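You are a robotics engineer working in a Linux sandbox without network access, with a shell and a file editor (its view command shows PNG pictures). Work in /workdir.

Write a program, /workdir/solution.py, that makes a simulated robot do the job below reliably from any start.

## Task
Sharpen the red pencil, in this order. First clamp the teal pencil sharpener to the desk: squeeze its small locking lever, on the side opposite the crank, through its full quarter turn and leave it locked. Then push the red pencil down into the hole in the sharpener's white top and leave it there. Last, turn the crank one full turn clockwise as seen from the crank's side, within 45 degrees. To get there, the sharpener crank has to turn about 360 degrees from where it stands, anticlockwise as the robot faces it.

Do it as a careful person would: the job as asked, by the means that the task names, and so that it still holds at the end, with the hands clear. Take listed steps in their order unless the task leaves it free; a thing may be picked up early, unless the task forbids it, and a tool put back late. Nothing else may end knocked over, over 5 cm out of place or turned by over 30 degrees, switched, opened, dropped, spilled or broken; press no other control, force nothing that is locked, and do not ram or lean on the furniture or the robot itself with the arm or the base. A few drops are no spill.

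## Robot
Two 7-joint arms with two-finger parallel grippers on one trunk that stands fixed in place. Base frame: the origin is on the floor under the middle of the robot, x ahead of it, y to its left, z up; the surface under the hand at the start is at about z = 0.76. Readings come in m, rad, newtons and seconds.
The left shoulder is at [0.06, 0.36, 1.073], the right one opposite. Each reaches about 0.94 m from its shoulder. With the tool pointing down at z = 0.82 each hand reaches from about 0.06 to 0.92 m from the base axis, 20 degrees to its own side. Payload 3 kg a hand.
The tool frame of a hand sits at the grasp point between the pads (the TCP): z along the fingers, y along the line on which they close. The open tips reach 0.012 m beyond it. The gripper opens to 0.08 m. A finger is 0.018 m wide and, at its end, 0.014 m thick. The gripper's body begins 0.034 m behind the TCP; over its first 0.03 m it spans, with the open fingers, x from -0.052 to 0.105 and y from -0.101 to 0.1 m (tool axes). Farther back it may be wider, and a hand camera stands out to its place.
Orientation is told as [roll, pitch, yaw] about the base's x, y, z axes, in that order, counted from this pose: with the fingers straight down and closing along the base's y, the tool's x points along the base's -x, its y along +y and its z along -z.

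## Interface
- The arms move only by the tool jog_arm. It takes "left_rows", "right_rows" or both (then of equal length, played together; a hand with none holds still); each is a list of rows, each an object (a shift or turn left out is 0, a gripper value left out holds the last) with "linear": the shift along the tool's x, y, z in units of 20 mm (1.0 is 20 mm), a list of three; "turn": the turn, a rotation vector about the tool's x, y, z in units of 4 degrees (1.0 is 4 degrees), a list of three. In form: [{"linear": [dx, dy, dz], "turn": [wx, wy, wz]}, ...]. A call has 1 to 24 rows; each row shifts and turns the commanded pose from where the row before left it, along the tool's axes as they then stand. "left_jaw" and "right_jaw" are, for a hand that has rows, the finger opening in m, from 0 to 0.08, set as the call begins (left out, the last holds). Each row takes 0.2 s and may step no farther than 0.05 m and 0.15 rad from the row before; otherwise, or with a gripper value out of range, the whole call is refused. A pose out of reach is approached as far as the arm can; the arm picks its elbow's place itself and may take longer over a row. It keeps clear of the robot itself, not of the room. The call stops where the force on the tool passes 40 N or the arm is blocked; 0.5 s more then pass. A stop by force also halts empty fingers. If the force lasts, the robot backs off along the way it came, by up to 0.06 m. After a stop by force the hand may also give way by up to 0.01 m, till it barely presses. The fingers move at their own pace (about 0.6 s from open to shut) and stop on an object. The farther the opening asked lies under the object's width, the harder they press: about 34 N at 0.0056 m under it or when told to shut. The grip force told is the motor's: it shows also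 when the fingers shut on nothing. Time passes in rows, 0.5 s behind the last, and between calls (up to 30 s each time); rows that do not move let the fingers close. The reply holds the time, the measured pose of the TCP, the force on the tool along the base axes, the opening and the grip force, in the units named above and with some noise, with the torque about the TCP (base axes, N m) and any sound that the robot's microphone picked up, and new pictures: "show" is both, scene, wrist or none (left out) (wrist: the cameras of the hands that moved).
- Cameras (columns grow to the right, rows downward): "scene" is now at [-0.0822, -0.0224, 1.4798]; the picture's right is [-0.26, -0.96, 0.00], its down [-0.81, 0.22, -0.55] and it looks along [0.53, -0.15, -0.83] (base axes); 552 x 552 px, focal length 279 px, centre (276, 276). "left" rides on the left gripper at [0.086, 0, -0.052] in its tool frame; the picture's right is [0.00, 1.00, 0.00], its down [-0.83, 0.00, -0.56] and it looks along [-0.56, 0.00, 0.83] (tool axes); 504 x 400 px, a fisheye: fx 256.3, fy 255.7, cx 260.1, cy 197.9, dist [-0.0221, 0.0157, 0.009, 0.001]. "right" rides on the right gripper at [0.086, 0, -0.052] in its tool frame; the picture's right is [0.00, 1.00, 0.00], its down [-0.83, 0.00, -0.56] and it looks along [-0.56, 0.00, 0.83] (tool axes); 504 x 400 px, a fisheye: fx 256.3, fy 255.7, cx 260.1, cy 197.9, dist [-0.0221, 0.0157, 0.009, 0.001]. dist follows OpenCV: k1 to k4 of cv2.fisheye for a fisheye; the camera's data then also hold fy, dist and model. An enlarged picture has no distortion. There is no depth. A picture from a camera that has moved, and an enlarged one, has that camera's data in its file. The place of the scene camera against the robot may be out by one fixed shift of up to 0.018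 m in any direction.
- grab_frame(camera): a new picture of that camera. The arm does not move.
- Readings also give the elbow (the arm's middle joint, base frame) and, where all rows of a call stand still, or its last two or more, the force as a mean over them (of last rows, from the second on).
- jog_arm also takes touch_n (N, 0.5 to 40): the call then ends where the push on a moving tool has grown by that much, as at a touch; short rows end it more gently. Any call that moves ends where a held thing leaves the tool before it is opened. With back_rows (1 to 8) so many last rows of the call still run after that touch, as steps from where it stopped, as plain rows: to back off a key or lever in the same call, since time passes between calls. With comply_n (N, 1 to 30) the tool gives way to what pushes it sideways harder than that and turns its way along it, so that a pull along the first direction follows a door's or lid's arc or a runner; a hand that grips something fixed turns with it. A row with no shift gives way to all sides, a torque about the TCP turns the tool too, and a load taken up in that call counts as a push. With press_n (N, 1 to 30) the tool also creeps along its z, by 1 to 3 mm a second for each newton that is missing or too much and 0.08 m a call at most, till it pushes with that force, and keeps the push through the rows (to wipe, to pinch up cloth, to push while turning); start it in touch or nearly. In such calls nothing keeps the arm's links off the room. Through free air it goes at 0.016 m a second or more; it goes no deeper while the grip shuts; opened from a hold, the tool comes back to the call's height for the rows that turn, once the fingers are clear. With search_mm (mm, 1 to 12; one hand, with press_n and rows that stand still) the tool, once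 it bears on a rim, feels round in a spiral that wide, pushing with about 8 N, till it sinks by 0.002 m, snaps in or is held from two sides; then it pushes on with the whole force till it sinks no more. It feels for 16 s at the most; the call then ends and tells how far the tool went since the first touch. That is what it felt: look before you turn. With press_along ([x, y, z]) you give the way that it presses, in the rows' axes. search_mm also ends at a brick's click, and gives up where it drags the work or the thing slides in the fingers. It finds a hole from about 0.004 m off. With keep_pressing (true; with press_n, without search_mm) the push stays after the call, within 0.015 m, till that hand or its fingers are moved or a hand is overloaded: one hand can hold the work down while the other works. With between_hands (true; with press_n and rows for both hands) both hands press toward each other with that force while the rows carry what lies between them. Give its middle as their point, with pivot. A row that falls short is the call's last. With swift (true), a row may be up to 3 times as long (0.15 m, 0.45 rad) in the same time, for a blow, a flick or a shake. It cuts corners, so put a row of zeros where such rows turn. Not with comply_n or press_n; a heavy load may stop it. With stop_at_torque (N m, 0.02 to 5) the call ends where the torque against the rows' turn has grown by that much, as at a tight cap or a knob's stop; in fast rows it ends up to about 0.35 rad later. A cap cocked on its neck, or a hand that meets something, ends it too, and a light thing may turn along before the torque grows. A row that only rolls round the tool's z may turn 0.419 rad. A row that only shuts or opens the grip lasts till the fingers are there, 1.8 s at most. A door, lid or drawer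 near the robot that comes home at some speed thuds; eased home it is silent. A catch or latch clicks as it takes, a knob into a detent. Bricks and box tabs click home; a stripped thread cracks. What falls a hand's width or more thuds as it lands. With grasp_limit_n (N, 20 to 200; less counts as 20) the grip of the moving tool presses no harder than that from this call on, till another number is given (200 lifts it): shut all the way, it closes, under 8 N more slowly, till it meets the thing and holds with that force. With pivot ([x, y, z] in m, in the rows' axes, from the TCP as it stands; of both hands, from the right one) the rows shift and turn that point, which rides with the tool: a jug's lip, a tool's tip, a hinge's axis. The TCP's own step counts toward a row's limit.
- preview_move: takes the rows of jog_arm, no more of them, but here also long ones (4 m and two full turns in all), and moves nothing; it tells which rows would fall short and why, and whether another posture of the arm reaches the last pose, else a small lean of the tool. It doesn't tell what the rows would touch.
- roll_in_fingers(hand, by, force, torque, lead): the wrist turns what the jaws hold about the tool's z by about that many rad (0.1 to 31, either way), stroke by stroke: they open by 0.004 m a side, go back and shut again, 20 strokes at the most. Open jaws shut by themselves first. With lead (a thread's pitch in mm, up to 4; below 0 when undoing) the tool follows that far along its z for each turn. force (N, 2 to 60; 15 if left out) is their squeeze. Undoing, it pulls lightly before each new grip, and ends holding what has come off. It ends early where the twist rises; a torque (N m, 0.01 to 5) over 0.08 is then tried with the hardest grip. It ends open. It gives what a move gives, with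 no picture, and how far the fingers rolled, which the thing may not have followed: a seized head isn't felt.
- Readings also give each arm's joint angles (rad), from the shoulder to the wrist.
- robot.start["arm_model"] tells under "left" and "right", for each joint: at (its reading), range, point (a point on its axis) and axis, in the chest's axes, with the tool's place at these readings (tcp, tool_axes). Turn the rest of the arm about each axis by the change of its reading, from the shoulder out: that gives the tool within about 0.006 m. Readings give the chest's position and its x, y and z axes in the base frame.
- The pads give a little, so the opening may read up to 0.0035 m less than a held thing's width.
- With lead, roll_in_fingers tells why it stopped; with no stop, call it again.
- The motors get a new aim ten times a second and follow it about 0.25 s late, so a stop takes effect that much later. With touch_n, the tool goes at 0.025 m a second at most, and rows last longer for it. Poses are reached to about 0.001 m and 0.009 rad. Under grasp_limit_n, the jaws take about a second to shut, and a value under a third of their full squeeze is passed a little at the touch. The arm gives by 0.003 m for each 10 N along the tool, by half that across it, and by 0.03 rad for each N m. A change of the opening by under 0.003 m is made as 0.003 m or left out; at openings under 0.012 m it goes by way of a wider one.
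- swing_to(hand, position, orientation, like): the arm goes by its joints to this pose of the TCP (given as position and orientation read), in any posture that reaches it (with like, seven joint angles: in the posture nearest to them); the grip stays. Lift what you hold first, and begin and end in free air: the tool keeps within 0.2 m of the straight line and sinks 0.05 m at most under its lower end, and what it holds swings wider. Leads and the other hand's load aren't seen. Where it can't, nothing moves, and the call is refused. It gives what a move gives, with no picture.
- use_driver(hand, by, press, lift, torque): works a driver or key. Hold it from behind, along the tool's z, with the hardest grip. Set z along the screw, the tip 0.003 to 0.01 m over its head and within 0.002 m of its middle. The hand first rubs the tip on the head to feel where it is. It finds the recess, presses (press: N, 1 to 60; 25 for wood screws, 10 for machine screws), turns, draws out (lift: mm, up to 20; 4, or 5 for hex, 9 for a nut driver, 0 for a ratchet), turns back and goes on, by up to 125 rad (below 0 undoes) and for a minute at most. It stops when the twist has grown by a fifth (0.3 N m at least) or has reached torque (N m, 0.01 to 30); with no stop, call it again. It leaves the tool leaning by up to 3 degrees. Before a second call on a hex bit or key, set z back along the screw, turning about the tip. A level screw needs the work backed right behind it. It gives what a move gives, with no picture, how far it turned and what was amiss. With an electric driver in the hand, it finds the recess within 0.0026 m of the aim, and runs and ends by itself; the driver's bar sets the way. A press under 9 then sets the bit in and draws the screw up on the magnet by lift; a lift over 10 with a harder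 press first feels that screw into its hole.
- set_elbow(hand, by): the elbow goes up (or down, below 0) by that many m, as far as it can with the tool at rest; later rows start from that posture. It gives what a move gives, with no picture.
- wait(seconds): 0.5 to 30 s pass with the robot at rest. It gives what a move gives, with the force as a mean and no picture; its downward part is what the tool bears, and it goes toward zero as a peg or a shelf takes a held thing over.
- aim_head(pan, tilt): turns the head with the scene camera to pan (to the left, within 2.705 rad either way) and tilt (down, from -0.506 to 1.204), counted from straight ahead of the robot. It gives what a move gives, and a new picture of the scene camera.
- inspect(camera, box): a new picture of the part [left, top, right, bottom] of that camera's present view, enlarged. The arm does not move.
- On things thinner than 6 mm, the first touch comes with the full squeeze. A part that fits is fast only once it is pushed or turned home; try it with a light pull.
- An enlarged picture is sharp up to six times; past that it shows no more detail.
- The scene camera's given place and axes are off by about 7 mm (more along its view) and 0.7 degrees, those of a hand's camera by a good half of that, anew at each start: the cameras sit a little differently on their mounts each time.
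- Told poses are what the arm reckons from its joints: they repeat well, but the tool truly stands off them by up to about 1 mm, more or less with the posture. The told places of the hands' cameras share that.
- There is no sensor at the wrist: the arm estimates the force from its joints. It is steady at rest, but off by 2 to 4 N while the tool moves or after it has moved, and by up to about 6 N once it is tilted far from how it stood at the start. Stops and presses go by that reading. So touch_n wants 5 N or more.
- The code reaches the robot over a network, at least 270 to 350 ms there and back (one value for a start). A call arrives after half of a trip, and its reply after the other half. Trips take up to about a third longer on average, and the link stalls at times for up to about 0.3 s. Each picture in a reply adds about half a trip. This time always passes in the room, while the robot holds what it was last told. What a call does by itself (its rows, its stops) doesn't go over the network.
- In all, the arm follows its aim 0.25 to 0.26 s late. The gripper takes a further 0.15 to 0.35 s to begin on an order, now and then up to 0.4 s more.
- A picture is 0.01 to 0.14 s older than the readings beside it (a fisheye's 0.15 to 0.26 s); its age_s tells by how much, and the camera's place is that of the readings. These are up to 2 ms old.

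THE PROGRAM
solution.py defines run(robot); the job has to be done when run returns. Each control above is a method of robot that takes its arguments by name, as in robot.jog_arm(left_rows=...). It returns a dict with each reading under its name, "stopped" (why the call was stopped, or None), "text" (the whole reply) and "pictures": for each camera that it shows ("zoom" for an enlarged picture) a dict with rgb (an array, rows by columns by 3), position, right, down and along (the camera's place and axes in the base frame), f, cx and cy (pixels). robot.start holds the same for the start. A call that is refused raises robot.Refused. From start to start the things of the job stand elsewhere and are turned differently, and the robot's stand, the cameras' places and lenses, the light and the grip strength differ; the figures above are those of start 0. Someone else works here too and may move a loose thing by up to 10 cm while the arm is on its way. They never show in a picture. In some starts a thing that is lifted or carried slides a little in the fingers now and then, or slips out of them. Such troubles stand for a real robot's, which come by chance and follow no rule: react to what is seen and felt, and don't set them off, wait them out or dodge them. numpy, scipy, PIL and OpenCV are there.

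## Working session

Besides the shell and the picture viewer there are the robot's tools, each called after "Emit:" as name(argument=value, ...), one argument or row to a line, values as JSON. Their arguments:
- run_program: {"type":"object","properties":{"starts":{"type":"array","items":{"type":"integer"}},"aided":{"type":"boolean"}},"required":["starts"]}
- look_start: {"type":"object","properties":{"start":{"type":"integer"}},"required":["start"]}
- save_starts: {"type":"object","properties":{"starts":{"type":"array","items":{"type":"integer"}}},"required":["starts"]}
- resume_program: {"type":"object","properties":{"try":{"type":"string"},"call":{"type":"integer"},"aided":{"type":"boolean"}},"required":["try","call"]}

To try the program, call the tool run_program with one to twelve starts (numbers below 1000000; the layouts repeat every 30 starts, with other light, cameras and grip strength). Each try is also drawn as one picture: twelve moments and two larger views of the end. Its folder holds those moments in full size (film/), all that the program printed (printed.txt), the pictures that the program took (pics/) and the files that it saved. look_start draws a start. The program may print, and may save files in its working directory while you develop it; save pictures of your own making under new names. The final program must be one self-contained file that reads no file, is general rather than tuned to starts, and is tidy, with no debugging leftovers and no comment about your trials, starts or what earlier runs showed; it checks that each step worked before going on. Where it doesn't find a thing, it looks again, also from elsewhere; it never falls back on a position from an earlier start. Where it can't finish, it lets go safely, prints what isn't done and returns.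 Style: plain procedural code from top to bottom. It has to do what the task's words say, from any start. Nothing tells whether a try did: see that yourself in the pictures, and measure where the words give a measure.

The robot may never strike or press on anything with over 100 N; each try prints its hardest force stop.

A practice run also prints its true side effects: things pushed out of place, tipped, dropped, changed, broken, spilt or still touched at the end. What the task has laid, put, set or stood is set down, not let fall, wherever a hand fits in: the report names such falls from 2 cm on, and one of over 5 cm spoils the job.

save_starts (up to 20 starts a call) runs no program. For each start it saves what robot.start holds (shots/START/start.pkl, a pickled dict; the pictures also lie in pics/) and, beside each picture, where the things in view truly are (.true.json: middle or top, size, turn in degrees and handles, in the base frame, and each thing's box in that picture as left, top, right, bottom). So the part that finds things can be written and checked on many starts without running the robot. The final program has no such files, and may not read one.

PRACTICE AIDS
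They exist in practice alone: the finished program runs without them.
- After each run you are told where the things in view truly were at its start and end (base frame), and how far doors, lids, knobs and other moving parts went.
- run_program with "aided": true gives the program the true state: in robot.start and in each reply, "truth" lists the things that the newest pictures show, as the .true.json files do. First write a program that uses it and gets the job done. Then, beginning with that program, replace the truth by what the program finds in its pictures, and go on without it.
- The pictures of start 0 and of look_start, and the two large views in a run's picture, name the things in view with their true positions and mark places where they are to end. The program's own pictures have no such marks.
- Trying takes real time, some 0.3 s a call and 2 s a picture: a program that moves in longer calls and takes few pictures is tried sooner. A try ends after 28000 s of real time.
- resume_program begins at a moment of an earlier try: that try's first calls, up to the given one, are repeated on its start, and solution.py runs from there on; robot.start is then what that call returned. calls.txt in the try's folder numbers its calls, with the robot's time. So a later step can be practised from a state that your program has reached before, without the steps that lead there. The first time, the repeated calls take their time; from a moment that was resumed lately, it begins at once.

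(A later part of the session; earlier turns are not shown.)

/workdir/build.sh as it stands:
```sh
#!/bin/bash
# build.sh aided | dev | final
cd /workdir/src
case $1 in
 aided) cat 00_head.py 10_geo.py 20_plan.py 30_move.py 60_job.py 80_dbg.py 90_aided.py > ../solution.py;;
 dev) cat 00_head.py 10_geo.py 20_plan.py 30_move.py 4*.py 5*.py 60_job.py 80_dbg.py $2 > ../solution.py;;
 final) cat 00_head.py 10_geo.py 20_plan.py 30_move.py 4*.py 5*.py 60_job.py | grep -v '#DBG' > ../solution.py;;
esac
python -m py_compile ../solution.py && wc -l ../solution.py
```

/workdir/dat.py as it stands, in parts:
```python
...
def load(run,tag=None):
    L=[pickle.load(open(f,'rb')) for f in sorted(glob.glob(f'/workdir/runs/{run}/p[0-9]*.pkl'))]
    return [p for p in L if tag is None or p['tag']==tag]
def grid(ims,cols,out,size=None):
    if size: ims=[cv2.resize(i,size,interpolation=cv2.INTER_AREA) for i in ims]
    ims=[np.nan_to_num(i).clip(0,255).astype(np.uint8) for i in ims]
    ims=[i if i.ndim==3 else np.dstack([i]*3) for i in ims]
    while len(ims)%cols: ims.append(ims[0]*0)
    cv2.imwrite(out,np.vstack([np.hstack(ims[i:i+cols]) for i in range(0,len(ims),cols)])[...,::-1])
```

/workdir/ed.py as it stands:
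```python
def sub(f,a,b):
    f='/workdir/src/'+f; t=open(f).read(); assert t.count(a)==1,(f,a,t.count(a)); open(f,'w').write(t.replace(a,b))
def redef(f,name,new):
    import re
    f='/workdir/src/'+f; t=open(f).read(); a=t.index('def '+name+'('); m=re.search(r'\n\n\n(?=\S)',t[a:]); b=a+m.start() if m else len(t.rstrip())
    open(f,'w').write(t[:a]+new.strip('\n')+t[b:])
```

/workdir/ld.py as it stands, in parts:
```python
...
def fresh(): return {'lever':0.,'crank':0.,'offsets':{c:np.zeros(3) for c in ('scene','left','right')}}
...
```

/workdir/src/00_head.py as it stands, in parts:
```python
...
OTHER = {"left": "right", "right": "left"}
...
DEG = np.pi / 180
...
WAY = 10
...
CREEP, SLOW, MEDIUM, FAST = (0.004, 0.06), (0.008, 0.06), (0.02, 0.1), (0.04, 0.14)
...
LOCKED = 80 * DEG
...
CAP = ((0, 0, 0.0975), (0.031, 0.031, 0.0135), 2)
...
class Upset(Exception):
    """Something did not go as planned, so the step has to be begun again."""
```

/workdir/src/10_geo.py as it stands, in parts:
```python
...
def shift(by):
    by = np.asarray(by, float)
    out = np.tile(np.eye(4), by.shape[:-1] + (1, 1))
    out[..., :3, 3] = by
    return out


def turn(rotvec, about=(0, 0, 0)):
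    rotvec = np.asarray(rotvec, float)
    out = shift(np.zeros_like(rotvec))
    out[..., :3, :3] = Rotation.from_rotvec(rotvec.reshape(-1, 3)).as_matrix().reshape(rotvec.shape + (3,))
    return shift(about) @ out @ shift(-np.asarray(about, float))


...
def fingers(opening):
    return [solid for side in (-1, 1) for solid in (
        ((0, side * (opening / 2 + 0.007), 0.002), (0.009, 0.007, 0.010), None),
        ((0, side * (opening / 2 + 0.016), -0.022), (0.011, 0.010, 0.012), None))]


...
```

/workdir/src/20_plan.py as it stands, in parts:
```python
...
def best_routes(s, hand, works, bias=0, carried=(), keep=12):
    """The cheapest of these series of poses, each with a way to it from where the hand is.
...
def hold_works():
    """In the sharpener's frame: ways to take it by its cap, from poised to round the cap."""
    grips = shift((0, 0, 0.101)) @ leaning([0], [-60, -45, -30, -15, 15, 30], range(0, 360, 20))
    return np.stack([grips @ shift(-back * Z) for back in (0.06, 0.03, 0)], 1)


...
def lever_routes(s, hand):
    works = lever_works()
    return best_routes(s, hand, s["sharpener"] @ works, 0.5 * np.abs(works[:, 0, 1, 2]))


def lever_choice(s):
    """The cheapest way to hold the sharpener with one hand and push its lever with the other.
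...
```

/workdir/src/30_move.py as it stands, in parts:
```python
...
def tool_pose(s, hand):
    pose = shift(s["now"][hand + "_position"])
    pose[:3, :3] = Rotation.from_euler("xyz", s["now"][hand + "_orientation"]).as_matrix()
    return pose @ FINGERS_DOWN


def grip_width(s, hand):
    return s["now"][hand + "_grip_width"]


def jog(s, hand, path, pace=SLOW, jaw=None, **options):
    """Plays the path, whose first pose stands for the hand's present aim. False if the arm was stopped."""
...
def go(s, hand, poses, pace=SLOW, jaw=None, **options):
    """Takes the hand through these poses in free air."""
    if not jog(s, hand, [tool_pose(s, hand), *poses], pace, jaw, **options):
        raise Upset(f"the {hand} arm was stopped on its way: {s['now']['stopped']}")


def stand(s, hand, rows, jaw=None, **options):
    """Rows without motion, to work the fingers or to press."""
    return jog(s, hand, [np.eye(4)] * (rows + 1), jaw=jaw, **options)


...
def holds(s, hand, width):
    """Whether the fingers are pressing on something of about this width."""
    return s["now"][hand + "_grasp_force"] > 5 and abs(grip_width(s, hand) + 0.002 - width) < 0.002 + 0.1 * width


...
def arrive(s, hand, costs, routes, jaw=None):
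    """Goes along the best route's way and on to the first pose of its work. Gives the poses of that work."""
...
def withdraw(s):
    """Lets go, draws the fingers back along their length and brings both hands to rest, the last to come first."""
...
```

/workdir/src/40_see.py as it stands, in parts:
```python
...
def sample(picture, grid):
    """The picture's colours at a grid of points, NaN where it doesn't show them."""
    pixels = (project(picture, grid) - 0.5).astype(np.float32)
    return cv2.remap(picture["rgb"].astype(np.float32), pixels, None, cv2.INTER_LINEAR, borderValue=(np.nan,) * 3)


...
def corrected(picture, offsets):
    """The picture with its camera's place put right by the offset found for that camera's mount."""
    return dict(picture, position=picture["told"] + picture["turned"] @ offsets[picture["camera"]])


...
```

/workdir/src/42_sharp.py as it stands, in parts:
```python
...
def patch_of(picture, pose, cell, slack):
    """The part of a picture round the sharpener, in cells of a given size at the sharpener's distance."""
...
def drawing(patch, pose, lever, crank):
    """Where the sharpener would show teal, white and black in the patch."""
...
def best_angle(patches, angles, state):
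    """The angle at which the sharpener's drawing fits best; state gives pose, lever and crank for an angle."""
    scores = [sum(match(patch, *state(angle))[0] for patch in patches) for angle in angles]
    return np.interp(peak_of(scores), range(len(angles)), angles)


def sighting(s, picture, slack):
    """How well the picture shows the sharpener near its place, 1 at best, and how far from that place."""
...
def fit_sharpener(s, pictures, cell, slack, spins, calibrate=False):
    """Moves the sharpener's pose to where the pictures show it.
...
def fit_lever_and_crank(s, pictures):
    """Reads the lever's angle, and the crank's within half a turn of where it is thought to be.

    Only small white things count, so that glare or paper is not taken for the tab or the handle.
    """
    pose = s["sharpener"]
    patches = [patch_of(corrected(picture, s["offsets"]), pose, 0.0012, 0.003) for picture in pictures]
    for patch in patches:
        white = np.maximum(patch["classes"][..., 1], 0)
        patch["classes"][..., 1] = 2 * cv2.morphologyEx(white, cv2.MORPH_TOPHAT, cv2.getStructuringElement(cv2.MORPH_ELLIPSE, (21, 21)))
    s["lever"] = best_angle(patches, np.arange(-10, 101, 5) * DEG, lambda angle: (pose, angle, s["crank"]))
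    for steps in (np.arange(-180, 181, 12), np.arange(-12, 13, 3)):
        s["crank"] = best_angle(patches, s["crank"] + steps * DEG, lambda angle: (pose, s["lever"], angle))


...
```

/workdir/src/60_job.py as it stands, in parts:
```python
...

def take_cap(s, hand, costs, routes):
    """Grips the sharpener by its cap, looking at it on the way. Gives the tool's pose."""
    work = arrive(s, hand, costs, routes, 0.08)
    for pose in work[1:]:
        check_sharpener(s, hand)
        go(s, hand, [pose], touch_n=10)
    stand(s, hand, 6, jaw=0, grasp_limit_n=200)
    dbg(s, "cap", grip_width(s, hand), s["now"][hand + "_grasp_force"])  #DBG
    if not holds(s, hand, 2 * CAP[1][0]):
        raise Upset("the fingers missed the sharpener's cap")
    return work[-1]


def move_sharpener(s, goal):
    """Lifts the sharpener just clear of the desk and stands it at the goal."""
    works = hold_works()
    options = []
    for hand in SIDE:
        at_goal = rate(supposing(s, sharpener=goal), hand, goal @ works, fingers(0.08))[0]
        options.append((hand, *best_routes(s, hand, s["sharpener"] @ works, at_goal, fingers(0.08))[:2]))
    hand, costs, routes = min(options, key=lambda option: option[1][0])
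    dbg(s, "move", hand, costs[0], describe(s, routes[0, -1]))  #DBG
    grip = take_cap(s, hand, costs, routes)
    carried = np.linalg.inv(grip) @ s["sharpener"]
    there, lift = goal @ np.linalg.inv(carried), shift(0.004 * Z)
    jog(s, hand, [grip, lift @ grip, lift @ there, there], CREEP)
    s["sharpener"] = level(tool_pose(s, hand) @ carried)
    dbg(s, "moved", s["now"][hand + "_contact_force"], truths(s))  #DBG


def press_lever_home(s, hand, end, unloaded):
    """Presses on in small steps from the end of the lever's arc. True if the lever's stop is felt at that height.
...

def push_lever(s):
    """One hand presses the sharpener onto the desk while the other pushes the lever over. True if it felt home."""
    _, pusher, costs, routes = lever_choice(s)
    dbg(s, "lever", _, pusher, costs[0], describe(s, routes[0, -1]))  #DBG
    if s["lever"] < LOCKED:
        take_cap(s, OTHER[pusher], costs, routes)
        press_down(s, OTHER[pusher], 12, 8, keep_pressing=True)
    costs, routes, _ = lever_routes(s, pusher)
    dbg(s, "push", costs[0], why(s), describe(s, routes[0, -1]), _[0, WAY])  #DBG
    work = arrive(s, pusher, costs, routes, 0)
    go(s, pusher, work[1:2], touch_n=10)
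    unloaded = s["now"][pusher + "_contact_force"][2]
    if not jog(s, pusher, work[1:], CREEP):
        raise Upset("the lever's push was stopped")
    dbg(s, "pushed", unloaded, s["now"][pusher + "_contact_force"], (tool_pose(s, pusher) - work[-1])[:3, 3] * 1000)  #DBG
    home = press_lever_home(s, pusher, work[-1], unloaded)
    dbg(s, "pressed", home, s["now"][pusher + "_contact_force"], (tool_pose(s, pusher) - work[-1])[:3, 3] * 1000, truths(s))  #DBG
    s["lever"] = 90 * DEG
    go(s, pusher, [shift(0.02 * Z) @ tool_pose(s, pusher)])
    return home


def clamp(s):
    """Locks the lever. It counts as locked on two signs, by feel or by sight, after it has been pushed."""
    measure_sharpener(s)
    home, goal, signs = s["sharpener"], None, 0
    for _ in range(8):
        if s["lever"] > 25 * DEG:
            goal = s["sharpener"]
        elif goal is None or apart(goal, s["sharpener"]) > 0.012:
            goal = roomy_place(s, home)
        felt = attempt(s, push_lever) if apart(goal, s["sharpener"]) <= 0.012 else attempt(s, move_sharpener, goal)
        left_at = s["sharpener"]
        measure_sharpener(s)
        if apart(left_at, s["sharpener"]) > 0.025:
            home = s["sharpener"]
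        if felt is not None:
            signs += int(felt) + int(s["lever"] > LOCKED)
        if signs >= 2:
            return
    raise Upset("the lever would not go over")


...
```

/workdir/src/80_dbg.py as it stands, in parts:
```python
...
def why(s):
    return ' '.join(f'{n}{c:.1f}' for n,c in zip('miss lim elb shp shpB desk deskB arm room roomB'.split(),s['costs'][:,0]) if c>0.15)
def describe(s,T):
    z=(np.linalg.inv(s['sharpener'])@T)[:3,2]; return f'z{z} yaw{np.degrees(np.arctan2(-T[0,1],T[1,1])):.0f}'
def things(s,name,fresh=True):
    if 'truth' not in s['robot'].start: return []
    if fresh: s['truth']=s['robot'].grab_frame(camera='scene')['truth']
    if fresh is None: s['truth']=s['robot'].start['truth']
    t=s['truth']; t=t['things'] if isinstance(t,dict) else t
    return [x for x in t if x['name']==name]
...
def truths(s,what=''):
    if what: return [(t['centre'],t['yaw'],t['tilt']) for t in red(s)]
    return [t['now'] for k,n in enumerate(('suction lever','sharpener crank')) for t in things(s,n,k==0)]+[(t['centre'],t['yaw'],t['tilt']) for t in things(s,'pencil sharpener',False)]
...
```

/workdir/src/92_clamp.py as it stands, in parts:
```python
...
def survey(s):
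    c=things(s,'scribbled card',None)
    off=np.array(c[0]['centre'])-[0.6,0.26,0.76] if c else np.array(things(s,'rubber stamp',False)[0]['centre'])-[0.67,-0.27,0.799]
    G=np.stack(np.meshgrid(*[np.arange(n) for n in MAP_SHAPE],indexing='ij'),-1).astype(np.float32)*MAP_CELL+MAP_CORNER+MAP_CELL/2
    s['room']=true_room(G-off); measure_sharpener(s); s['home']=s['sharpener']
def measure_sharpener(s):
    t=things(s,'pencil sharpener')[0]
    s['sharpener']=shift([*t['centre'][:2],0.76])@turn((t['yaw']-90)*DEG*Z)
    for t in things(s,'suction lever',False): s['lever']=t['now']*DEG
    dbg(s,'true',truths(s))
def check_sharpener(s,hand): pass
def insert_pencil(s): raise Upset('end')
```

```bash
cd /workdir && for n in 111 117 93 90 96 103 95; do echo == $n; grep -E "stopped|Setback|pressed|pushed|moved| in |picked|held" runs/024_start$n/printed.txt | cut -c1-200; done; grep -E "measured|places|move" runs/024_start91/printed.txt | head -4 | cut -c1-220
```

```text
== 111
145 moved [1.2, 0.6, -2.9] [-0.0, 0.0, ([0.605, 0.109, 0.821], -65.0, 0)]
218 stopped left stopped in row 8 (right hand): the force on the tool passed its limit at 40 N (the readings are from after the stop); the commanded pose is now the measured one [-1.6, 2.4, -0.3]
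Setback: the left arm was stopped on its way: stopped in row 8 (right hand): the force on the tool passed its limit at 40 N (the readings are from after the stop); the commanded pose is now the measur
306 pushed 0.9 [2.5, -4.7, 8.1] [ 1.49 -1.46  3.66]
318 pressed True [-2.3, 2.1, 22.3] [ 1.99 -0.36 -1.14] [90.0, -0.0, ([0.603, 0.111, 0.82], -63.0, 0)]
403 picked 0.0064
406 stopped left stopped in row 3 (left hand): the held thing left the tool; the commanded pose is now the measured one [0.8, 1.3, 0.3]
Setback: the left arm was stopped on its way: stopped in row 3 (left hand): the held thing left the tool; the commanded pose is now the measured one
457 picked 0.0064
465 held scene [-0.04 -0.1  -0.6   0.08  0.  ] model [-0.1  -0.26  2.8   0.01  0.  ]
468 held scene [-0.24  0.73 -0.63  0.24  0.  ] model [-0.14  1.   -1.31  0.08  0.  ]
475 stopped left stopped in row 14 (left hand): the force on the tool changed by as much as was asked; the commanded pose now lies on the row's line, as far along as the tool got [-3.4, 3.0, 1.3]
475 in 0.03557 [-3.4, 3.0, 1.3] [([0.603, 0.111, 0.919], 102.0, 89)]
477 in 0.03567 [-2.5, 3.4, 14.3] [([0.603, 0.11, 0.919], 101.0, 89)]
Done: the sharpener is clamped, the pencil is in and the crank has made its turn.
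== 117
141 moved [-0.8, 2.4, 0.1] [0.0, 0.0, ([0.615, -0.008, 0.82], 27.0, 0)]
214 stopped left stopped in row 6 (right hand): the force on the tool passed its limit at 40 N (the readings are from after the stop); the commanded pose is now the measured one [-1.9, 0.8, 1.3]
Setback: the left arm was stopped on its way: stopped in row 6 (right hand): the force on the tool passed its limit at 40 N (the readings are from after the stop); the commanded pose is now the measur
298 pushed 0.3 [-0.9, 3.4, 3.7] [1.6  0.48 1.56]
309 pressed True [-2.4, 3.0, 20.4] [ 1.2  -0.52 -0.54] [90.0, 0.0, ([0.617, -0.01, 0.82], 26.0, 0)]
389 picked 0.0067
398 held scene [-0.06  1.44  0.42  0.23  0.  ] model [-0.18  1.12  2.17  0.27  0.  ]
401 held scene [0.5  0.89 0.76 0.2  0.  ] model [0.53 0.98 0.44 0.19 0.  ]
407 stopped left stopped in row 14 (left hand): the force on the tool changed by as much as was asked; the commanded pose now lies on the row's line, as far along as the tool got [-1.1, -0.4, 0.4]
407 in 0.03485 [-1.1, -0.4, 0.4] [([0.618, -0.011, 0.92], 78.0, 89)]
410 in 0.03895 [-0.8, -0.6, 9.9] [([0.617, -0.011, 0.919], 73.0, 89)]
Done: the sharpener is clamped, the pencil is in and the crank has made its turn.
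== 93
130 pushed -1.2 [-5.4, 2.5, 4.9] [-1.48  1.56  1.96]
131 stopped left stopped in row 1 (left hand): the force on the tool passed its limit at 40 N (the readings are from after the stop); the commanded pose is now the measured one [-0.9, -0.8, -0.7]
141 pressed True [-3.3, -1.0, 19.6] [-0.48  0.86 -2.34] [90.0, -0.0, ([0.662, -0.014, 0.82], 137.0, 0)]
224 picked 0.0068
234 held scene [-0.71 -2.57  2.57  0.68  0.  ] model [-0.22  0.14  3.5   0.01  0.  ]
237 held scene [-0.12 -1.82  2.66  0.36  0.  ] model [-0.12 -1.83  2.04  0.39  0.  ]
243 stopped left stopped in row 13 (left hand): the force on the tool changed by as much as was asked; the commanded pose now lies on the row's line, as far along as the tool got [-1.8, -0.4, 1.7]
243 in 0.03268 [-1.8, -0.4, 1.7] [([0.663, -0.012, 0.919], -97.0, 91)]
246 in 0.03298 [-2.1, -0.7, 11.6] [([0.663, -0.012, 0.919], -100.0, 91)]
Done: the sharpener is clamped, the pencil is in and the crank has made its turn.
== 90
141 moved [1.2, 0.3, -2.2] [0.0, -0.0, ([0.579, -0.072, 0.821], 93.0, 0)]
227 pushed -0.8 [-1.7, 2.3, 5.1] [-0.6   0.76  2.39]
236 pressed True [-3.6, -2.4, 21.4] [-0.5   0.46 -0.71] [90.0, -0.0, ([0.58, -0.074, 0.82], 93.0, 0)]
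Setback: the pencil is no longer where it was
368 picked 0.0067
381 held scene [-0.09  0.5   0.39  0.33  0.  ] model [-0.3  -0.05 -3.37  0.22  0.  ]
384 held scene [ 0.02  0.17 -0.48  0.3   0.  ] model [0.21 0.7  0.13 0.31 0.  ]
390 stopped left stopped in row 14 (left hand): the force on the tool changed by as much as was asked; the commanded pose now lies on the row's line, as far along as the tool got [-2.1, 2.3, 0.2]
390 in 0.03596 [-2.1, 2.3, 0.2] [([0.58, -0.075, 0.92], 70.0, 88)]
393 in 0.03806 [-1.3, 2.5, 11.3] [([0.58, -0.075, 0.919], 74.0, 89)]
Done: the sharpener is clamped, the pencil is in and the crank has made its turn.
== 96
148 moved [0.5, -1.2, -1.2] [0.0, 0.0, ([0.654, 0.087, 0.82], 138.0, 0)]
Setback: the sharpener is no longer where it was
286 pushed 0.7 [-6.8, 3.4, 6.0] [-2.38  2.97  2.26]
300 pressed True [-9.7, 0.7, 22.4] [-0.58  2.37 -2.74] [90.0, 0.0, ([0.658, 0.087, 0.82], 140.0, 0)]
382 picked 0.0068
392 held scene [-0.68  2.18  1.04  1.01  0.  ] model [-0.38  0.41  2.41  0.1   0.  ]
395 held scene [-0.77  2.37  0.53  0.2   1.  ] model [-0.83  2.73  0.84  0.22  1.  ]
402 stopped left stopped in row 14 (left hand): the force on the tool changed by as much as was asked; the commanded pose now lies on the row's line, as far along as the tool got [1.4, 0.6, -0.3]
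402 in 0.03539 [1.4, 0.6, -0.3] [([0.658, 0.085, 0.92], 98.0, 87)]
404 in 0.03689 [0.7, -0.3, 13.2] [([0.658, 0.084, 0.919], 100.0, 87)]
Done: the sharpener is clamped, the pencil is in and the crank has made its turn.
== 103
141 moved [1.7, -1.3, -0.1] [0.0, ([0.565, -0.021, 0.821], -73.0, 0)]
223 pushed 2.6 [0.9, -4.3, 6.0] [ 0.53 -1.01  2.46]
236 pressed True [-2.3, -1.5, 24.5] [ 1.83 -0.31 -2.54] [-0.0, ([0.564, -0.019, 0.82], -73.0, 0)]
320 picked 0.0066
328 held scene [-0.23 -0.2   2.12  0.28  0.  ] model [0.12 0.74 1.7  0.01 0.  ]
332 held scene [-0.16 -0.15  1.96  0.22  0.  ] model [-0.08  0.06  1.91  0.39  0.  ]
338 stopped left stopped in row 13 (left hand): the force on the tool changed by as much as was asked; the commanded pose now lies on the row's line, as far along as the tool got [-0.7, -1.8, 4.4]
338 in 0.0335 [-0.7, -1.8, 4.4] [([0.565, -0.019, 0.919], 51.0, 90)]
340 in 0.0338 [-1.3, -1.4, 10.5] [([0.565, -0.019, 0.919], 54.0, 90)]
Done: the sharpener is clamped, the pencil is in and the crank has made its turn.
== 95
136 pushed -0.1 [3.5, -3.9, 5.8] [ 1.84 -1.69  3.96]
146 pressed True [-3.8, 0.4, 20.3] [ 2.24 -1.09 -0.64] [90.0, 0.0, ([0.607, 0.016, 0.82], -55.0, 0)]
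233 picked 0.0066
250 held scene [0.45 0.15 5.85 0.49 0.  ] model [ 0.   -1.04  1.79  0.27  0.  ]
254 held scene [-0.03  0.99  4.27  0.24  0.  ] model [0.   1.07 4.03 0.27 0.  ]
260 stopped left stopped in row 13 (left hand): the force on the tool changed by as much as was asked; the commanded pose now lies on the row's line, as far along as the tool got [2.2, 0.9, -0.6]
260 in 0.03056 [2.2, 0.9, -0.6] [([0.607, 0.015, 0.919], 89.0, 89)]
262 in 0.03066 [1.8, 2.3, 12.1] [([0.607, 0.015, 0.919], 85.0, 89)]
Done: the sharpener is clamped, the pencil is in and the crank has made its turn.
93 measured [ 636.2  -126.43] err [ 0.2  -0.43  0.52] lever -0.4395 crank 0.4438 q [0.51 0.48 0.57 0.67 0.66 0.62] [0.0, 0.0] [ 1.64  0.11  1.61 -3.73 -2.71 -2.45]
93 places [13.17  5.48  4.29  1.85  5.22  5.23  2.09  4.89  7.91  2.91]
93 move left 0.7222 z[-0.26  0.   -0.97] yaw12
146 moved [5.6, -3.1, 8.0] [0.1, ([0.613, -0.099, 0.821], -57.0, 1)]
```

```bash
cd /workdir && cat ld.py dat.py | head -60; cat t9.py | head -40; ls runs/024_start91/*.pkl | wc -l
```

```text
import sys,time,glob as _g
for _f in sorted(_g.glob('/workdir/src/[0-6]*.py'))+['/workdir/src/80_dbg.py']: exec(compile(open(_f).read(),_f,'exec'))
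from dat import *
import an0
def fresh(): return {'lever':0.,'crank':0.,'offsets':{c:np.zeros(3) for c in ('scene','left','right')}}
def true_pose(n):
    c,yaw,off,pc,py=an0.layout(n%30); return shift([c[0],c[1],.76])@turn(yaw*Z)
def err(s,T):
    return np.r_[(s['sharpener']-T)[:2,3]*1000,np.degrees(rotvec_of(np.linalg.inv(T)@s['sharpener'])[2])]
import pickle,glob,numpy as np,cv2
def load(run,tag=None):
    L=[pickle.load(open(f,'rb')) for f in sorted(glob.glob(f'/workdir/runs/{run}/p[0-9]*.pkl'))]
    return [p for p in L if tag is None or p['tag']==tag]
def grid(ims,cols,out,size=None):
    if size: ims=[cv2.resize(i,size,interpolation=cv2.INTER_AREA) for i in ims]
    ims=[np.nan_to_num(i).clip(0,255).astype(np.uint8) for i in ims]
    ims=[i if i.ndim==3 else np.dstack([i]*3) for i in ims]
    while len(ims)%cols: ims.append(ims[0]*0)
    cv2.imwrite(out,np.vstack([np.hstack(ims[i:i+cols]) for i in range(0,len(ims),cols)])[...,::-1])
from ld import *
ims=[]
for n,k in((14,0),(29,0),(29,1),(4,1)):
    L=load(f'017_start{n}'); s=fresh(); s['now']={'time_s':0.}; s['sharpener']=true_pose(n); P=[p for p in L if p['tag']=='sharp'][:6]
    fit_sharpener(s,P,0.0015,0.02,np.arange(-18,19,3),True); fit_sharpener(s,P,0.0008,0.005,np.arange(-3,4,1),True)
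    p=[p for p in L if p['tag']=='stay'][k]
    pa=patch_of(corrected(p,s['offsets']),s['sharpener'],0.001,0.003); c=sample(pa['picture'],pa['rays']+pa['picture']['position']); d=drawing(pa,s['sharpener'],0,0); cl=pa['classes'][3:-3,3:-3]
    print(n,[(c[d[...,i]>0].mean(0).round(),cl[d[...,i]>0][:,i].mean().round(2),int(d[...,i].sum())) for i in range(3) if d[...,i].any()])
    ims+=[c,d*255,cl*127+127]
grid(ims,6,'v/a.png',(240,240))
ims=[]
G=np.stack(np.meshgrid(*[np.arange(n) for n in MAP_SHAPE],indexing='ij'),-1).astype(np.float32)*MAP_CELL+MAP_CORNER+MAP_CELL/2
for n in (29,2,4,14):
    M=load(f'017_start{n}','map'); s=fresh(); s['solids']=HOUSING+[WEB,HANDLE,TAB]; s['sharpener']=true_pose(n); t=time.time()
    map_room(s,[(M[i+a],M[i+b]) for i in range(0,18,3) for a,b in itertools.combinations((0,1,2),2)])
    off=an0.layout(n%30)[2]; R=an0.room(G,off,distance_to); Tm=np.minimum.reduce(list(R.values()))
    occ=s['room']==0; ph=occ&(Tm>0.03)&(G[...,0]<.7)&(abs(G[...,1])<.4)
    print(n,f'{time.time()-t:.1f}s','phantoms',ph.sum(),G[ph].min(0) if ph.any() else '',G[ph].max(0) if ph.any() else '')
    def view(ax):
        a=np.zeros(occ.max(ax).shape+(3,)); a[(Tm<0).max(ax)]=(70,70,70); a[occ.max(ax)]+=(0,150,0); a[(occ&(Tm>.03)).max(ax)]=(255,0,0); return a
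    top=view(2)[::-1,::-1]; side=view(1).transpose(1,0,2)[::-1]
    ims.append(cv2.resize(np.vstack([top,np.pad(side,((2,0),(32,33),(0,0)))]),None,fx=2,fy=2,interpolation=0))
grid(ims,4,'v/b.png')
a=cv2.imread('v/a.png'); b=cv2.imread('v/b.png'); cv2.imwrite('v/a.png',np.vstack([a[:,:b.shape[1]],b]))
122
```

```bash
cd /workdir && f(){ awk -v a=$2 -v b=$3 '$1>a && $1<b' runs/024_start$1/trace.txt | awk -F'|' -v k=$4 '{print $1,$k,substr($4,1,30)}' | cut -c1-230; echo; }; f 111 200 224 3; f 111 278 312 3; f 117 198 218 3; f 117 272 302 3; f 93 112 136 2; grep -E "stayed|measured|Setback" runs/024_start96/printed.txt | cut -c1-160
```

```text
201.9   [590.7 102.2 886.9] [ -0.1 -30.   25.5] F[-1.3, 1.1, 0.8] T[-0.1, -0.29, -0.02] w0.08 J[0.483, 0.592, 0.197, 1.883, -0.922, 0.25, 1.03]   None
204.4   [604.8 108.9 860.4] [ -0.1 -29.9  25. ] F[-1.9, 0.5, 2.2] T[-0.14, -0.37, -0.06] w0.08 J[0.482, 0.682, 0.197, 1.801, -0.969, 0.253, 1.066]   None
206.9   [604.  109.5 861.1] [ -0.3 -30.   25.1] F[-1.3, 1.2, 4.6] T[-0.11, -0.3, -0.1] w0.0572 J[0.487, 0.681, 0.194, 1.803, -0.972, 0.253, 1.07]   None
209.3   [603.9 109.7 860.9] [ -0.2 -30.3  25.1] F[1.4, -0.1, 11.0] T[0.19, 0.12, -0.1] w0.0572 J[0.492, 0.681, 0.185, 1.801, -0.979, 0.246, 1.079]   None
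215.4   [603.8 110.  860.7] [  0. -30.  25.] F[-6.0, 0.1, 14.0] T[-0.64, -0.31, -0.45] w0.0572 J[0.487, 0.682, 0.192, 1.801, -0.969, 0.248, 1.068]   None
217.8   [603.6 108.8 861.1] [  0.2 -29.8  24.9] F[-2.6, 1.3, 3.6] T[-0.32, -0.2, -0.06] w0.0572 J[0.482, 0.681, 0.199, 1.805, -0.96, 0.251, 1.059]   stopped in row 8 (right hand)
220.4   [603.4 109.1 860.9] [  0.  -29.9  25. ] F[-0.3, 1.3, 1.7] T[-0.14, -0.17, 0.06] w0.08 J[0.485, 0.679, 0.194, 1.805, -0.967, 0.25, 1.066]   None
222.8   [603.4 109.1 861. ] [  0.  -29.9  25. ] F[-0.3, 1.3, 1.7] T[-0.14, -0.17, 0.06] w0.08 J[0.485, 0.679, 0.194, 1.805, -0.967, 0.25, 1.066]   None

278.1   [576.5  94.  980.8] [  0.1 -29.8  25.3] F[-1.9, 0.0, 0.1] T[-0.03, -0.37, -0.07] w0.08 J[0.705, 0.356, 0.002, 2.005, -0.45, 0.305, 0.663]   None
280.1   [578.   93.7 912.6] [  0.1 -29.9  25.3] F[-1.5, 1.1, 1.0] T[-0.23, -0.26, -0.05] w0.08 J[0.764, 0.485, -0.084, 2.002, -0.534, 0.173, 0.764]   None
282.6   [590.  100.5 887. ] [ -0.1 -30.3  25.8] F[-1.1, 0.0, 2.1] T[-0.06, -0.26, -0.06] w0.08 J[0.773, 0.571, -0.103, 1.941, -0.545, 0.138, 0.771]   None
285.1   [603.8 106.9 861.1] [ -0.4 -29.6  26. ] F[-1.8, 0.8, 2.1] T[-0.11, -0.25, -0.06] w0.08 J[0.757, 0.656, -0.091, 1.864, -0.531, 0.141, 0.756]   None
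287.6   [603.1 107.3 861.7] [ -0.2 -29.8  25.7] F[-1.2, 2.3, 2.9] T[0.07, -0.34, 0.02] w0.0576 J[0.764, 0.656, -0.098, 1.866, -0.532, 0.136, 0.764]   None
290.0   [602.9 108.2 861. ] [ -0.6 -30.1  25.9] F[-5.4, 3.1, 11.6] T[-0.24, -0.45, -0.01] w0.0576 J[0.777, 0.66, -0.11, 1.864, -0.538, 0.133, 0.771]   None
296.1   [602.9 108.1 861. ] [ -0.6 -30.   25.9] F[-5.6, 3.1, 11.8] T[-0.28, -0.36, -0.06] w0.0576 J[0.777, 0.66, -0.112, 1.864, -0.538, 0.134, 0.773]   None
298.7   [602.9 108.1 860.9] [ -0.6 -30.1  25.9] F[-5.1, 3.3, 11.3] T[-0.19, -0.42, -0.02] w0.0576 J[0.777, 0.66, -0.112, 1.864, -0.538, 0.133, 0.773]   None
300.8   [603.  108.1 860.9] [ -0.6 -30.1  25.9] F[-5.1, 3.1, 11.0] T[-0.24, -0.37, -0.02] w0.0576 J[0.777, 0.66, -0.112, 1.864, -0.538, 0.133, 0.773]   None
306.1   [601.7 111.5 860.5] [  0.  -30.2  26.9] F[-2.7, 7.1, 11.4] T[0.29, -0.09, 0.9] w0.0572 J[0.756, 0.663, -0.087, 1.862, -0.534, 0.12, 0.747]   None
308.4   [603.7 106.6 852.6] [ -0.2 -29.5  25.5] F[-1.8, 1.0, 0.9] T[-0.13, -0.25, -0.04] w0.08 J[0.766, 0.675, -0.103, 1.859, -0.531, 0.129, 0.768]   None
309.5   [603.6 106.6 852.6] [ -0.2 -29.5  25.5] F[-1.8, 1.0, 0.9] T[-0.13, -0.25, -0.04] w0.08 J[0.766, 0.675, -0.103, 1.859, -0.531, 0.129, 0.768]   None
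310.6   [603.6 106.6 852.6] [ -0.2 -29.5  25.5] F[-1.8, 0.9, 0.9] T[-0.13, -0.24, -0.04] w0.08 J[0.766, 0.675, -0.103, 1.859, -0.531, 0.129, 0.768]   None
311.6   [603.6 106.6 852.6] [ -0.2 -29.5  25.5] F[-1.8, 0.9, 1.0] T[-0.13, -0.24, -0.04] w0.08 J[0.766, 0.675, -0.103, 1.859, -0.531, 0.129, 0.768]   None

199.8   [624.2 -26.5 883.4] [ -0.3 -44.7 116.7] F[0.3, -0.3, 3.5] T[-0.1, -0.27, -0.04] w0.08 J[0.368, 0.639, -0.01, 1.707, 0.904, 1.112, -2.231]   None
202.4   [614.9  -7.5 860.5] [  0.4 -44.9 116.2] F[0.2, 0.8, 1.8] T[-0.12, -0.27, 0.01] w0.08 J[0.386, 0.679, 0.01, 1.703, 0.923, 1.07, -2.232]   None
204.8   [615.4  -7.6 860.6] [  0.6 -44.9 116.1] F[1.6, 0.6, 0.8] T[-0.05, -0.11, 0.05] w0.0573 J[0.384, 0.679, 0.01, 1.7, 0.922, 1.072, -2.231]   None
207.3   [615.6  -7.8 860.4] [  0.  -45.1 116.9] F[0.2, -0.5, 10.9] T[-0.2, 0.17, 0.5] w0.0573 J[0.38, 0.682, 0.014, 1.698, 0.922, 1.073, -2.241]   None
211.8   [615.6  -7.8 860. ] [  0.  -45.  116.8] F[0.6, 0.0, 11.3] T[0.05, -0.18, 0.1] w0.0573 J[0.38, 0.682, 0.014, 1.7, 0.922, 1.068, -2.241]   None
214.2   [616.4  -9.7 860. ] [ -0.1 -44.9 116.6] F[1.3, 2.7, 1.1] T[-0.22, -0.03, 0.16] w0.0573 J[0.379, 0.679, 0.016, 1.703, 0.922, 1.066, -2.241]   stopped in row 6 (right hand)
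216.4   [616.4  -8.6 860. ] [ -0.1 -45.  116.7] F[1.8, 1.1, 3.5] T[-0.25, -0.13, 0.16] w0.08 J[0.379, 0.681, 0.016, 1.702, 0.922, 1.066, -2.241]   None

274.3   [636.4 -47.9 902.5] [  0.5 -44.8 115.5] F[-0.4, -0.3, 1.2] T[-0.08, -0.13, -0.09] w0.08 J[0.288, 0.616, 0.035, 1.691, 0.848, 1.145, -2.194]   None
276.9   [626.  -28.1 882.6] [ -0.5 -45.  116.1] F[1.4, -0.9, 1.6] T[0.02, -0.13, 0.12] w0.08 J[0.328, 0.639, 0.031, 1.712, 0.894, 1.091, -2.224]   None
279.5   [616.1  -9.1 861.2] [  0.2 -45.3 115.7] F[2.1, 0.6, 1.8] T[0.02, -0.04, 0.19] w0.08 J[0.347, 0.675, 0.052, 1.71, 0.911, 1.049, -2.227]   None
282.1   [616.6  -9.6 861.2] [  0.3 -45.  115.8] F[1.6, 1.9, -0.2] T[0.01, 0.09, 0.11] w0.0574 J[0.349, 0.677, 0.051, 1.709, 0.904, 1.052, -2.224]   None
284.5   [616.7  -9.6 861. ] [  0.1 -45.1 116.2] F[-2.8, 0.1, 12.0] T[0.1, 0.04, 0.27] w0.0573 J[0.346, 0.681, 0.052, 1.703, 0.902, 1.056, -2.227]   None
288.9   [616.6  -9.4 860.3] [  0.  -45.  116.3] F[-3.7, 0.0, 14.0] T[-0.2, 0.21, 0.45] w0.0573 J[0.347, 0.681, 0.054, 1.703, 0.902, 1.052, -2.229]   None
291.0   [616.8  -9.4 860. ] [ -0.1 -45.  116.2] F[-4.1, -0.8, 15.0] T[-0.23, -0.21, 0.2] w0.0573 J[0.346, 0.681, 0.054, 1.705, 0.904, 1.051, -2.229]   None
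293.2   [617.   -9.7 859.9] [ -0.1 -45.  116.1] F[-0.2, 0.9, 11.0] T[0.18, -0.28, 0.05] w0.0573 J[0.346, 0.681, 0.054, 1.707, 0.904, 1.049, -2.229]   None
298.4   [617.   -9.9 859.9] [  0.  -45.  116.3] F[-0.5, 0.9, 10.9] T[0.11, -0.3, 0.06] w0.0573 J[0.344, 0.682, 0.054, 1.703, 0.901, 1.052, -2.231]   None
300.7   [617.   -9.2 854.8] [  0.3 -45.  115.8] F[0.1, 0.0, -1.2] T[0.2, -0.08, -0.05] w0.08 J[0.346, 0.689, 0.056, 1.703, 0.904, 1.045, -2.229]   None
301.7   [617.   -9.2 854.8] [  0.3 -45.  115.8] F[0.2, 0.1, -1.2] T[0.21, -0.08, -0.07] w0.08 J[0.346, 0.689, 0.056, 1.703, 0.904, 1.045, -2.229]   None

113.0   [658.6 -12.9 861.2] [   0.2  -30.2 -134.5] F[0.2, 0.1, -0.2] T[0.16, 0.13, -0.02] w0.0573 J[0.637, 0.869, -0.281, 1.332, 0.749, 1.269, -2.258]   None
115.4   [658.7 -12.9 860.8] [   0.2  -30.2 -134.7] F[-5.1, 2.6, 11.1] T[0.11, -0.03, 0.08] w0.0573 J[0.634, 0.873, -0.278, 1.325, 0.745, 1.272, -2.258]   None
119.9   [659.2 -12.9 860.1] [   0.1  -30.1 -134.4] F[-3.9, 2.7, 10.4] T[-0.07, 0.04, 0.04] w0.0573 J[0.634, 0.874, -0.278, 1.323, 0.745, 1.271, -2.253]   None
122.5   [659.7 -12.7 860. ] [   0.   -30.1 -134.4] F[-3.1, 1.7, 10.7] T[0.28, -0.05, 0.1] w0.0573 J[0.632, 0.876, -0.276, 1.321, 0.744, 1.272, -2.253]   None
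124.6   [660.  -12.5 859.9] [   0.   -30.1 -134.4] F[-2.2, 3.1, 10.1] T[-0.06, -0.12, 0.09] w0.0573 J[0.632, 0.876, -0.278, 1.319, 0.744, 1.272, -2.253]   None
129.8   [661.8 -13.4 860.2] [   0.   -30.1 -133.2] F[4.5, -3.3, 12.4] T[0.59, 0.6, 0.46] w0.0573 J[0.63, 0.878, -0.278, 1.318, 0.75, 1.265, -2.239]   None
131.0   [662.  -13.  859.7] [   0.1  -30.3 -133.4] F[-0.9, -0.8, -0.7] T[0.08, 0.17, 0.01] w0.08 J[0.628, 0.878, -0.274, 1.319, 0.75, 1.265, -2.241]   stopped in row 1 (left hand):
132.0   [661.9 -13.3 860.4] [   0.   -30.2 -133.3] F[-1.0, -0.7, -0.6] T[0.2, 0.19, 0.0] w0.0601 J[0.628, 0.878, -0.274, 1.316, 0.749, 1.267, -2.239]   None
133.0   [661.9 -13.4 860.5] [   0.   -30.2 -133.3] F[-1.0, -0.7, -0.6] T[0.2, 0.19, 0.01] w0.0601 J[0.628, 0.878, -0.274, 1.316, 0.749, 1.267, -2.239]   None
134.0   [661.9 -13.4 860.5] [   0.   -30.2 -133.3] F[-1.0, -0.7, -0.6] T[0.2, 0.19, -0.01] w0.0601 J[0.628, 0.878, -0.274, 1.316, 0.749, 1.267, -2.239]   None
135.0   [661.9 -13.4 860.5] [   0.   -30.2 -133.3] F[-1.0, -0.6, -0.6] T[0.2, 0.2, 0.0] w0.0601 J[0.628, 0.878, -0.274, 1.316, 0.749, 1.267, -2.239]   None

92 measured [680.38  59.35] err [-0.62 -0.65 -0.68] lever -0.2432 crank 0.8176 q [0.78 0.79 0.81 0.81 0.82 0.84] [0.0, 0.0] [-0.82 -2.34 -0.73 -0.26  3.63  0.49
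136 stayed 0.7512625 [ 1.96 -0.65  1.25]
139 stayed 0.74573797 [ 2.   -1.1   1.29]
190 measured [653.31  86.41] err [-0.69 -0.59  0.36] lever -0.01972 crank -0.4431 q [0.77 0.72 0.79 0.79 0.83 0.86] [0.0, 0.0] [-1.3  -2.69 -0.6   0.29  3.42  0
206 stayed 0.5722942 [-2.61  0.41  1.85]
209 stayed 0.24649079 [-2.41  0.49  1.87]
Setback: the sharpener is no longer where it was
247 measured [653.18  86.58] err [-0.82 -0.42  0.36] lever 0.04684 crank -0.622 q [0.7  0.73 0.78 0.79 0.82 0.86] [0.0, 0.0] [-1.37 -2.49 -0.35  0.27  3.57  0.1
262 stayed 0.45972496 [-2.13 -0.04  1.88]
264 stayed 0.22022133 [-2.05 -0.06  2.19]
348 measured [657.57  86.49] err [-0.43 -0.51 -0.48] lever 91.27 crank -0.5148 q [0.73 0.71 0.77 0.83 0.86 0.87] [90.0, 0.0] [-1.41 -2.48  0.24  0.52  3.83 -0.3
582 measured [657.24  86.42] err [-0.76 -0.58 -0.46] lever 90.13 crank 352.5 q [0.71 0.69 0.76 0.79 0.8  0.83] [90.0, 349.6] [-1.33 -2.45 -0.41  0.15  3.48  0.4
```

```bash
cd /workdir && cat > t10.py <<'EOF'
from ld import *
L=load('024_start91','sharp'); P=L[6:12]
s=fresh(); s['now']={'time_s':0.}; s['sharpener']=shift([.614,-.099,.76])@turn((-56.5-90)*DEG*Z)
fit_sharpener(s,P,0.0015,0.02,np.arange(-18,19,3),True); fit_sharpener(s,P,0.0008,0.005,np.arange(-3,4,1),True)
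ims=[[],[],[]]
for p in P:
    pa=patch_of(corrected(p,s['offsets']),s['sharpener'],0.0008,0.003); c=sample(pa['picture'],pa['rays']+pa['picture']['position']); d=drawing(pa,s['sharpener'],0,0); cl=pa['classes'][3:-3,3:-3]
    print(sighting(s,p,0.003)[0],[(c[d[...,i]>0].mean(0).round(),cl[d[...,i]>0][:,i].mean().round(2),int(d[...,i].sum())) for i in range(3) if d[...,i].any()])
    for l,i in zip(ims,[c,d*255,cl*127+127]): l.append(i)
grid(sum(ims,[]),6,'v/a.png',(240,240))
EOF
python t10.py
```

```text
0.47107306 [(array([ 59., 103.,  89.], dtype=float32), np.float32(0.7), 5262), (array([183., 167., 154.], dtype=float32), np.float32(0.34), 9258), (array([32., 32., 34.], dtype=float32), np.float32(0.64), 2937)]
0.386596 [(array([ 64., 110.,  93.], dtype=float32), np.float32(0.7), 4337), (array([197., 179., 164.], dtype=float32), np.float32(0.28), 9437), (array([46., 45., 47.], dtype=float32), np.float32(0.4), 3274)]
0.5080497 [(array([ 80., 142., 129.], dtype=float32), np.float32(0.76), 5522), (array([208., 195., 183.], dtype=float32), np.float32(0.46), 8718), (array([55., 53., 56.], dtype=float32), np.float32(0.27), 2936)]
0.6723273 [(array([ 72., 160., 154.], dtype=float32), np.float32(0.9), 6466), (array([206., 207., 198.], dtype=float32), np.float32(0.79), 7682), (array([47., 49., 50.], dtype=float32), np.float32(-0.04), 3117)]
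0.6359801 [(array([ 71., 146., 139.], dtype=float32), np.float32(0.9), 5168), (array([199., 200., 191.], dtype=float32), np.float32(0.76), 7462), (array([54., 56., 57.], dtype=float32), np.float32(0.03), 3292)]
0.53569865 [(array([ 75., 137., 126.], dtype=float32), np.float32(0.71), 5297), (array([190., 183., 172.], dtype=float32), np.float32(0.54), 8390), (array([44., 47., 50.], dtype=float32), np.float32(0.25), 2899)]
```

View /workdir/v/a.png

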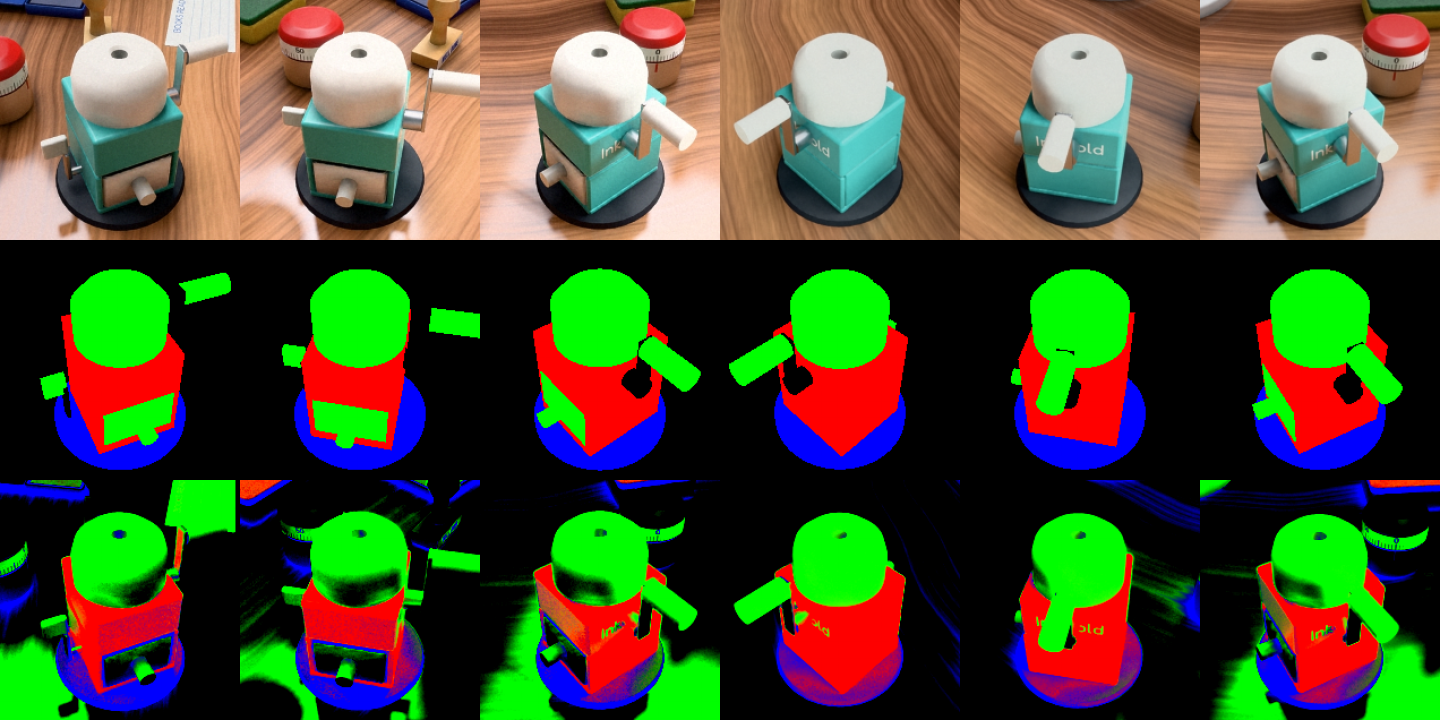

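```bash
cd /workdir && cat > e1.py <<'EOF'
from ed import *
redef('60_job.py','take_cap','''
def reach_cap(s, hand, costs, routes):
    """Brings the open fingers round the sharpener's cap, looking at it on the way. Gives the tool's pose."""
    work = arrive(s, hand, costs, routes, 0.08)
    for pose in work[1:]:
        check_sharpener(s, hand)
        go(s, hand, [pose], touch_n=10)
    return work[-1]


def grip_cap(s, hand):
    stand(s, hand, 5, jaw=0, grasp_limit_n=200)
    dbg(s, "cap", grip_width(s, hand), s["now"][hand + "_grasp_force"])  #DBG
    if not holds(s, hand, 2 * CAP[1][0]):
        raise Upset("the fingers missed the sharpener's cap")
''')
sub('60_job.py','''    grip = take_cap(s, hand, costs, routes)
''','''    grip = reach_cap(s, hand, costs, routes)
    grip_cap(s, hand)
''')
redef('60_job.py','push_lever','''
def push_lever(s):
    """One hand holds the sharpener, unless it is fast already, while the other pushes the lever. True if it felt home."""
    _, pusher, costs, routes = lever_choice(s)
    dbg(s, "lever", _, pusher, costs[0], describe(s, routes[0, -1]))  #DBG
    loose = s["lever"] < LOCKED
    if loose:
        reach_cap(s, OTHER[pusher], costs, routes)
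    costs, routes, _ = lever_routes(s, pusher)
    dbg(s, "push", costs[0], why(s), describe(s, routes[0, -1]), _[0, WAY])  #DBG
    work = arrive(s, pusher, costs, routes, 0)
    go(s, pusher, work[1:2], touch_n=10)
    if loose:
        grip_cap(s, OTHER[pusher])
    unloaded = s["now"][pusher + "_contact_force"][2]
    s["lever"] = 90 * DEG
    if not jog(s, pusher, work[1:], CREEP):
        raise Upset("the lever's push was stopped")
    dbg(s, "pushed", unloaded, s["now"][pusher + "_contact_force"], (tool_pose(s, pusher) - work[-1])[:3, 3] * 1000)  #DBG
    home = press_lever_home(s, pusher, work[-1], unloaded)
    dbg(s, "pressed", home, s["now"][pusher + "_contact_force"], (tool_pose(s, pusher) - work[-1])[:3, 3] * 1000, truths(s))  #DBG
    go(s, pusher, [shift(0.02 * Z) @ tool_pose(s, pusher)])
    return home
''')
sub('60_job.py','signs += int(felt) + int(s["lever"] > LOCKED)\n        if signs >= 2:','signs += 2 * felt + int(s["lever"] > LOCKED)\n        if signs >= 3:')
sub('60_job.py','"""Locks the lever. It counts as locked on two signs, by feel or by sight, after it has been pushed."""','"""Locks the lever. That needs more than one sign, and its stop felt counts twice as much as the sight of it."""')
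sub('42_sharp.py','''    s["lever"] = best_angle(patches, np.arange(-10, 101, 5) * DEG, lambda angle: (pose, angle, s["crank"]))''',
'''    if s["lever"] != 0:
        s["lever"] = best_angle(patches, np.arange(-10, 101, 5) * DEG, lambda angle: (pose, angle, s["crank"]))''')
sub('42_sharp.py',"""Reads the lever's angle, and the crank's within half a turn of where it is thought to be.""","""Reads the lever's angle once it has been pushed, and the crank's within half a turn of where it is thought to be.""")
t=open('src/92_clamp.py').read()
a=t.index('def measure_sharpener')
t=t[:a].replace("; s['home']=s['sharpener']","")+'''def measure_sharpener(s):
    for cam in ('scene','left','right'):
        s['truth']=s['robot'].grab_frame(camera=cam)['truth']
        t=things(s,'pencil sharpener',False) or things(s,'sharpener hole',False)
        if t: break
    t=t[0]; s['sharpener']=shift([*t.get('top',t.get('centre'))[:2],0.76])@turn((t['yaw']-90)*DEG*Z)
    for l in things(s,'suction lever',False): s['lever']=l['now']*DEG
    dbg(s,'true',t,s['lever']/DEG)
def check_sharpener(s,hand): pass
def insert_pencil(s):
    h=OTHER[s['last']]; c,r,_=best_routes(s,h,s['sharpener']@hold_works(),0,fingers(0.08)); g=reach_cap(s,h,c,r)
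    for k in range(5):
        jog(s,h,[g,g@shift(0.003*Y*(3 if k==0 else 1))],CREEP); dbg(s,'shove',(tool_pose(s,h)-g)[:3,3]*1000,s['now'][h+'_contact_force'])
    jog(s,h,[g,g@shift(-0.021*Y)]); withdraw(s); measure_sharpener(s)
    raise Upset('end')
_dbg=dbg
def dbg(s,*a):
    if a[0] not in ('park','swing','arrived','press','places'): _dbg(s,*a)
'''
open('src/92_clamp.py','w').write(t)
EOF
python e1.py && ./build.sh dev 92_clamp.py
```

```text
1396 ../solution.py
```

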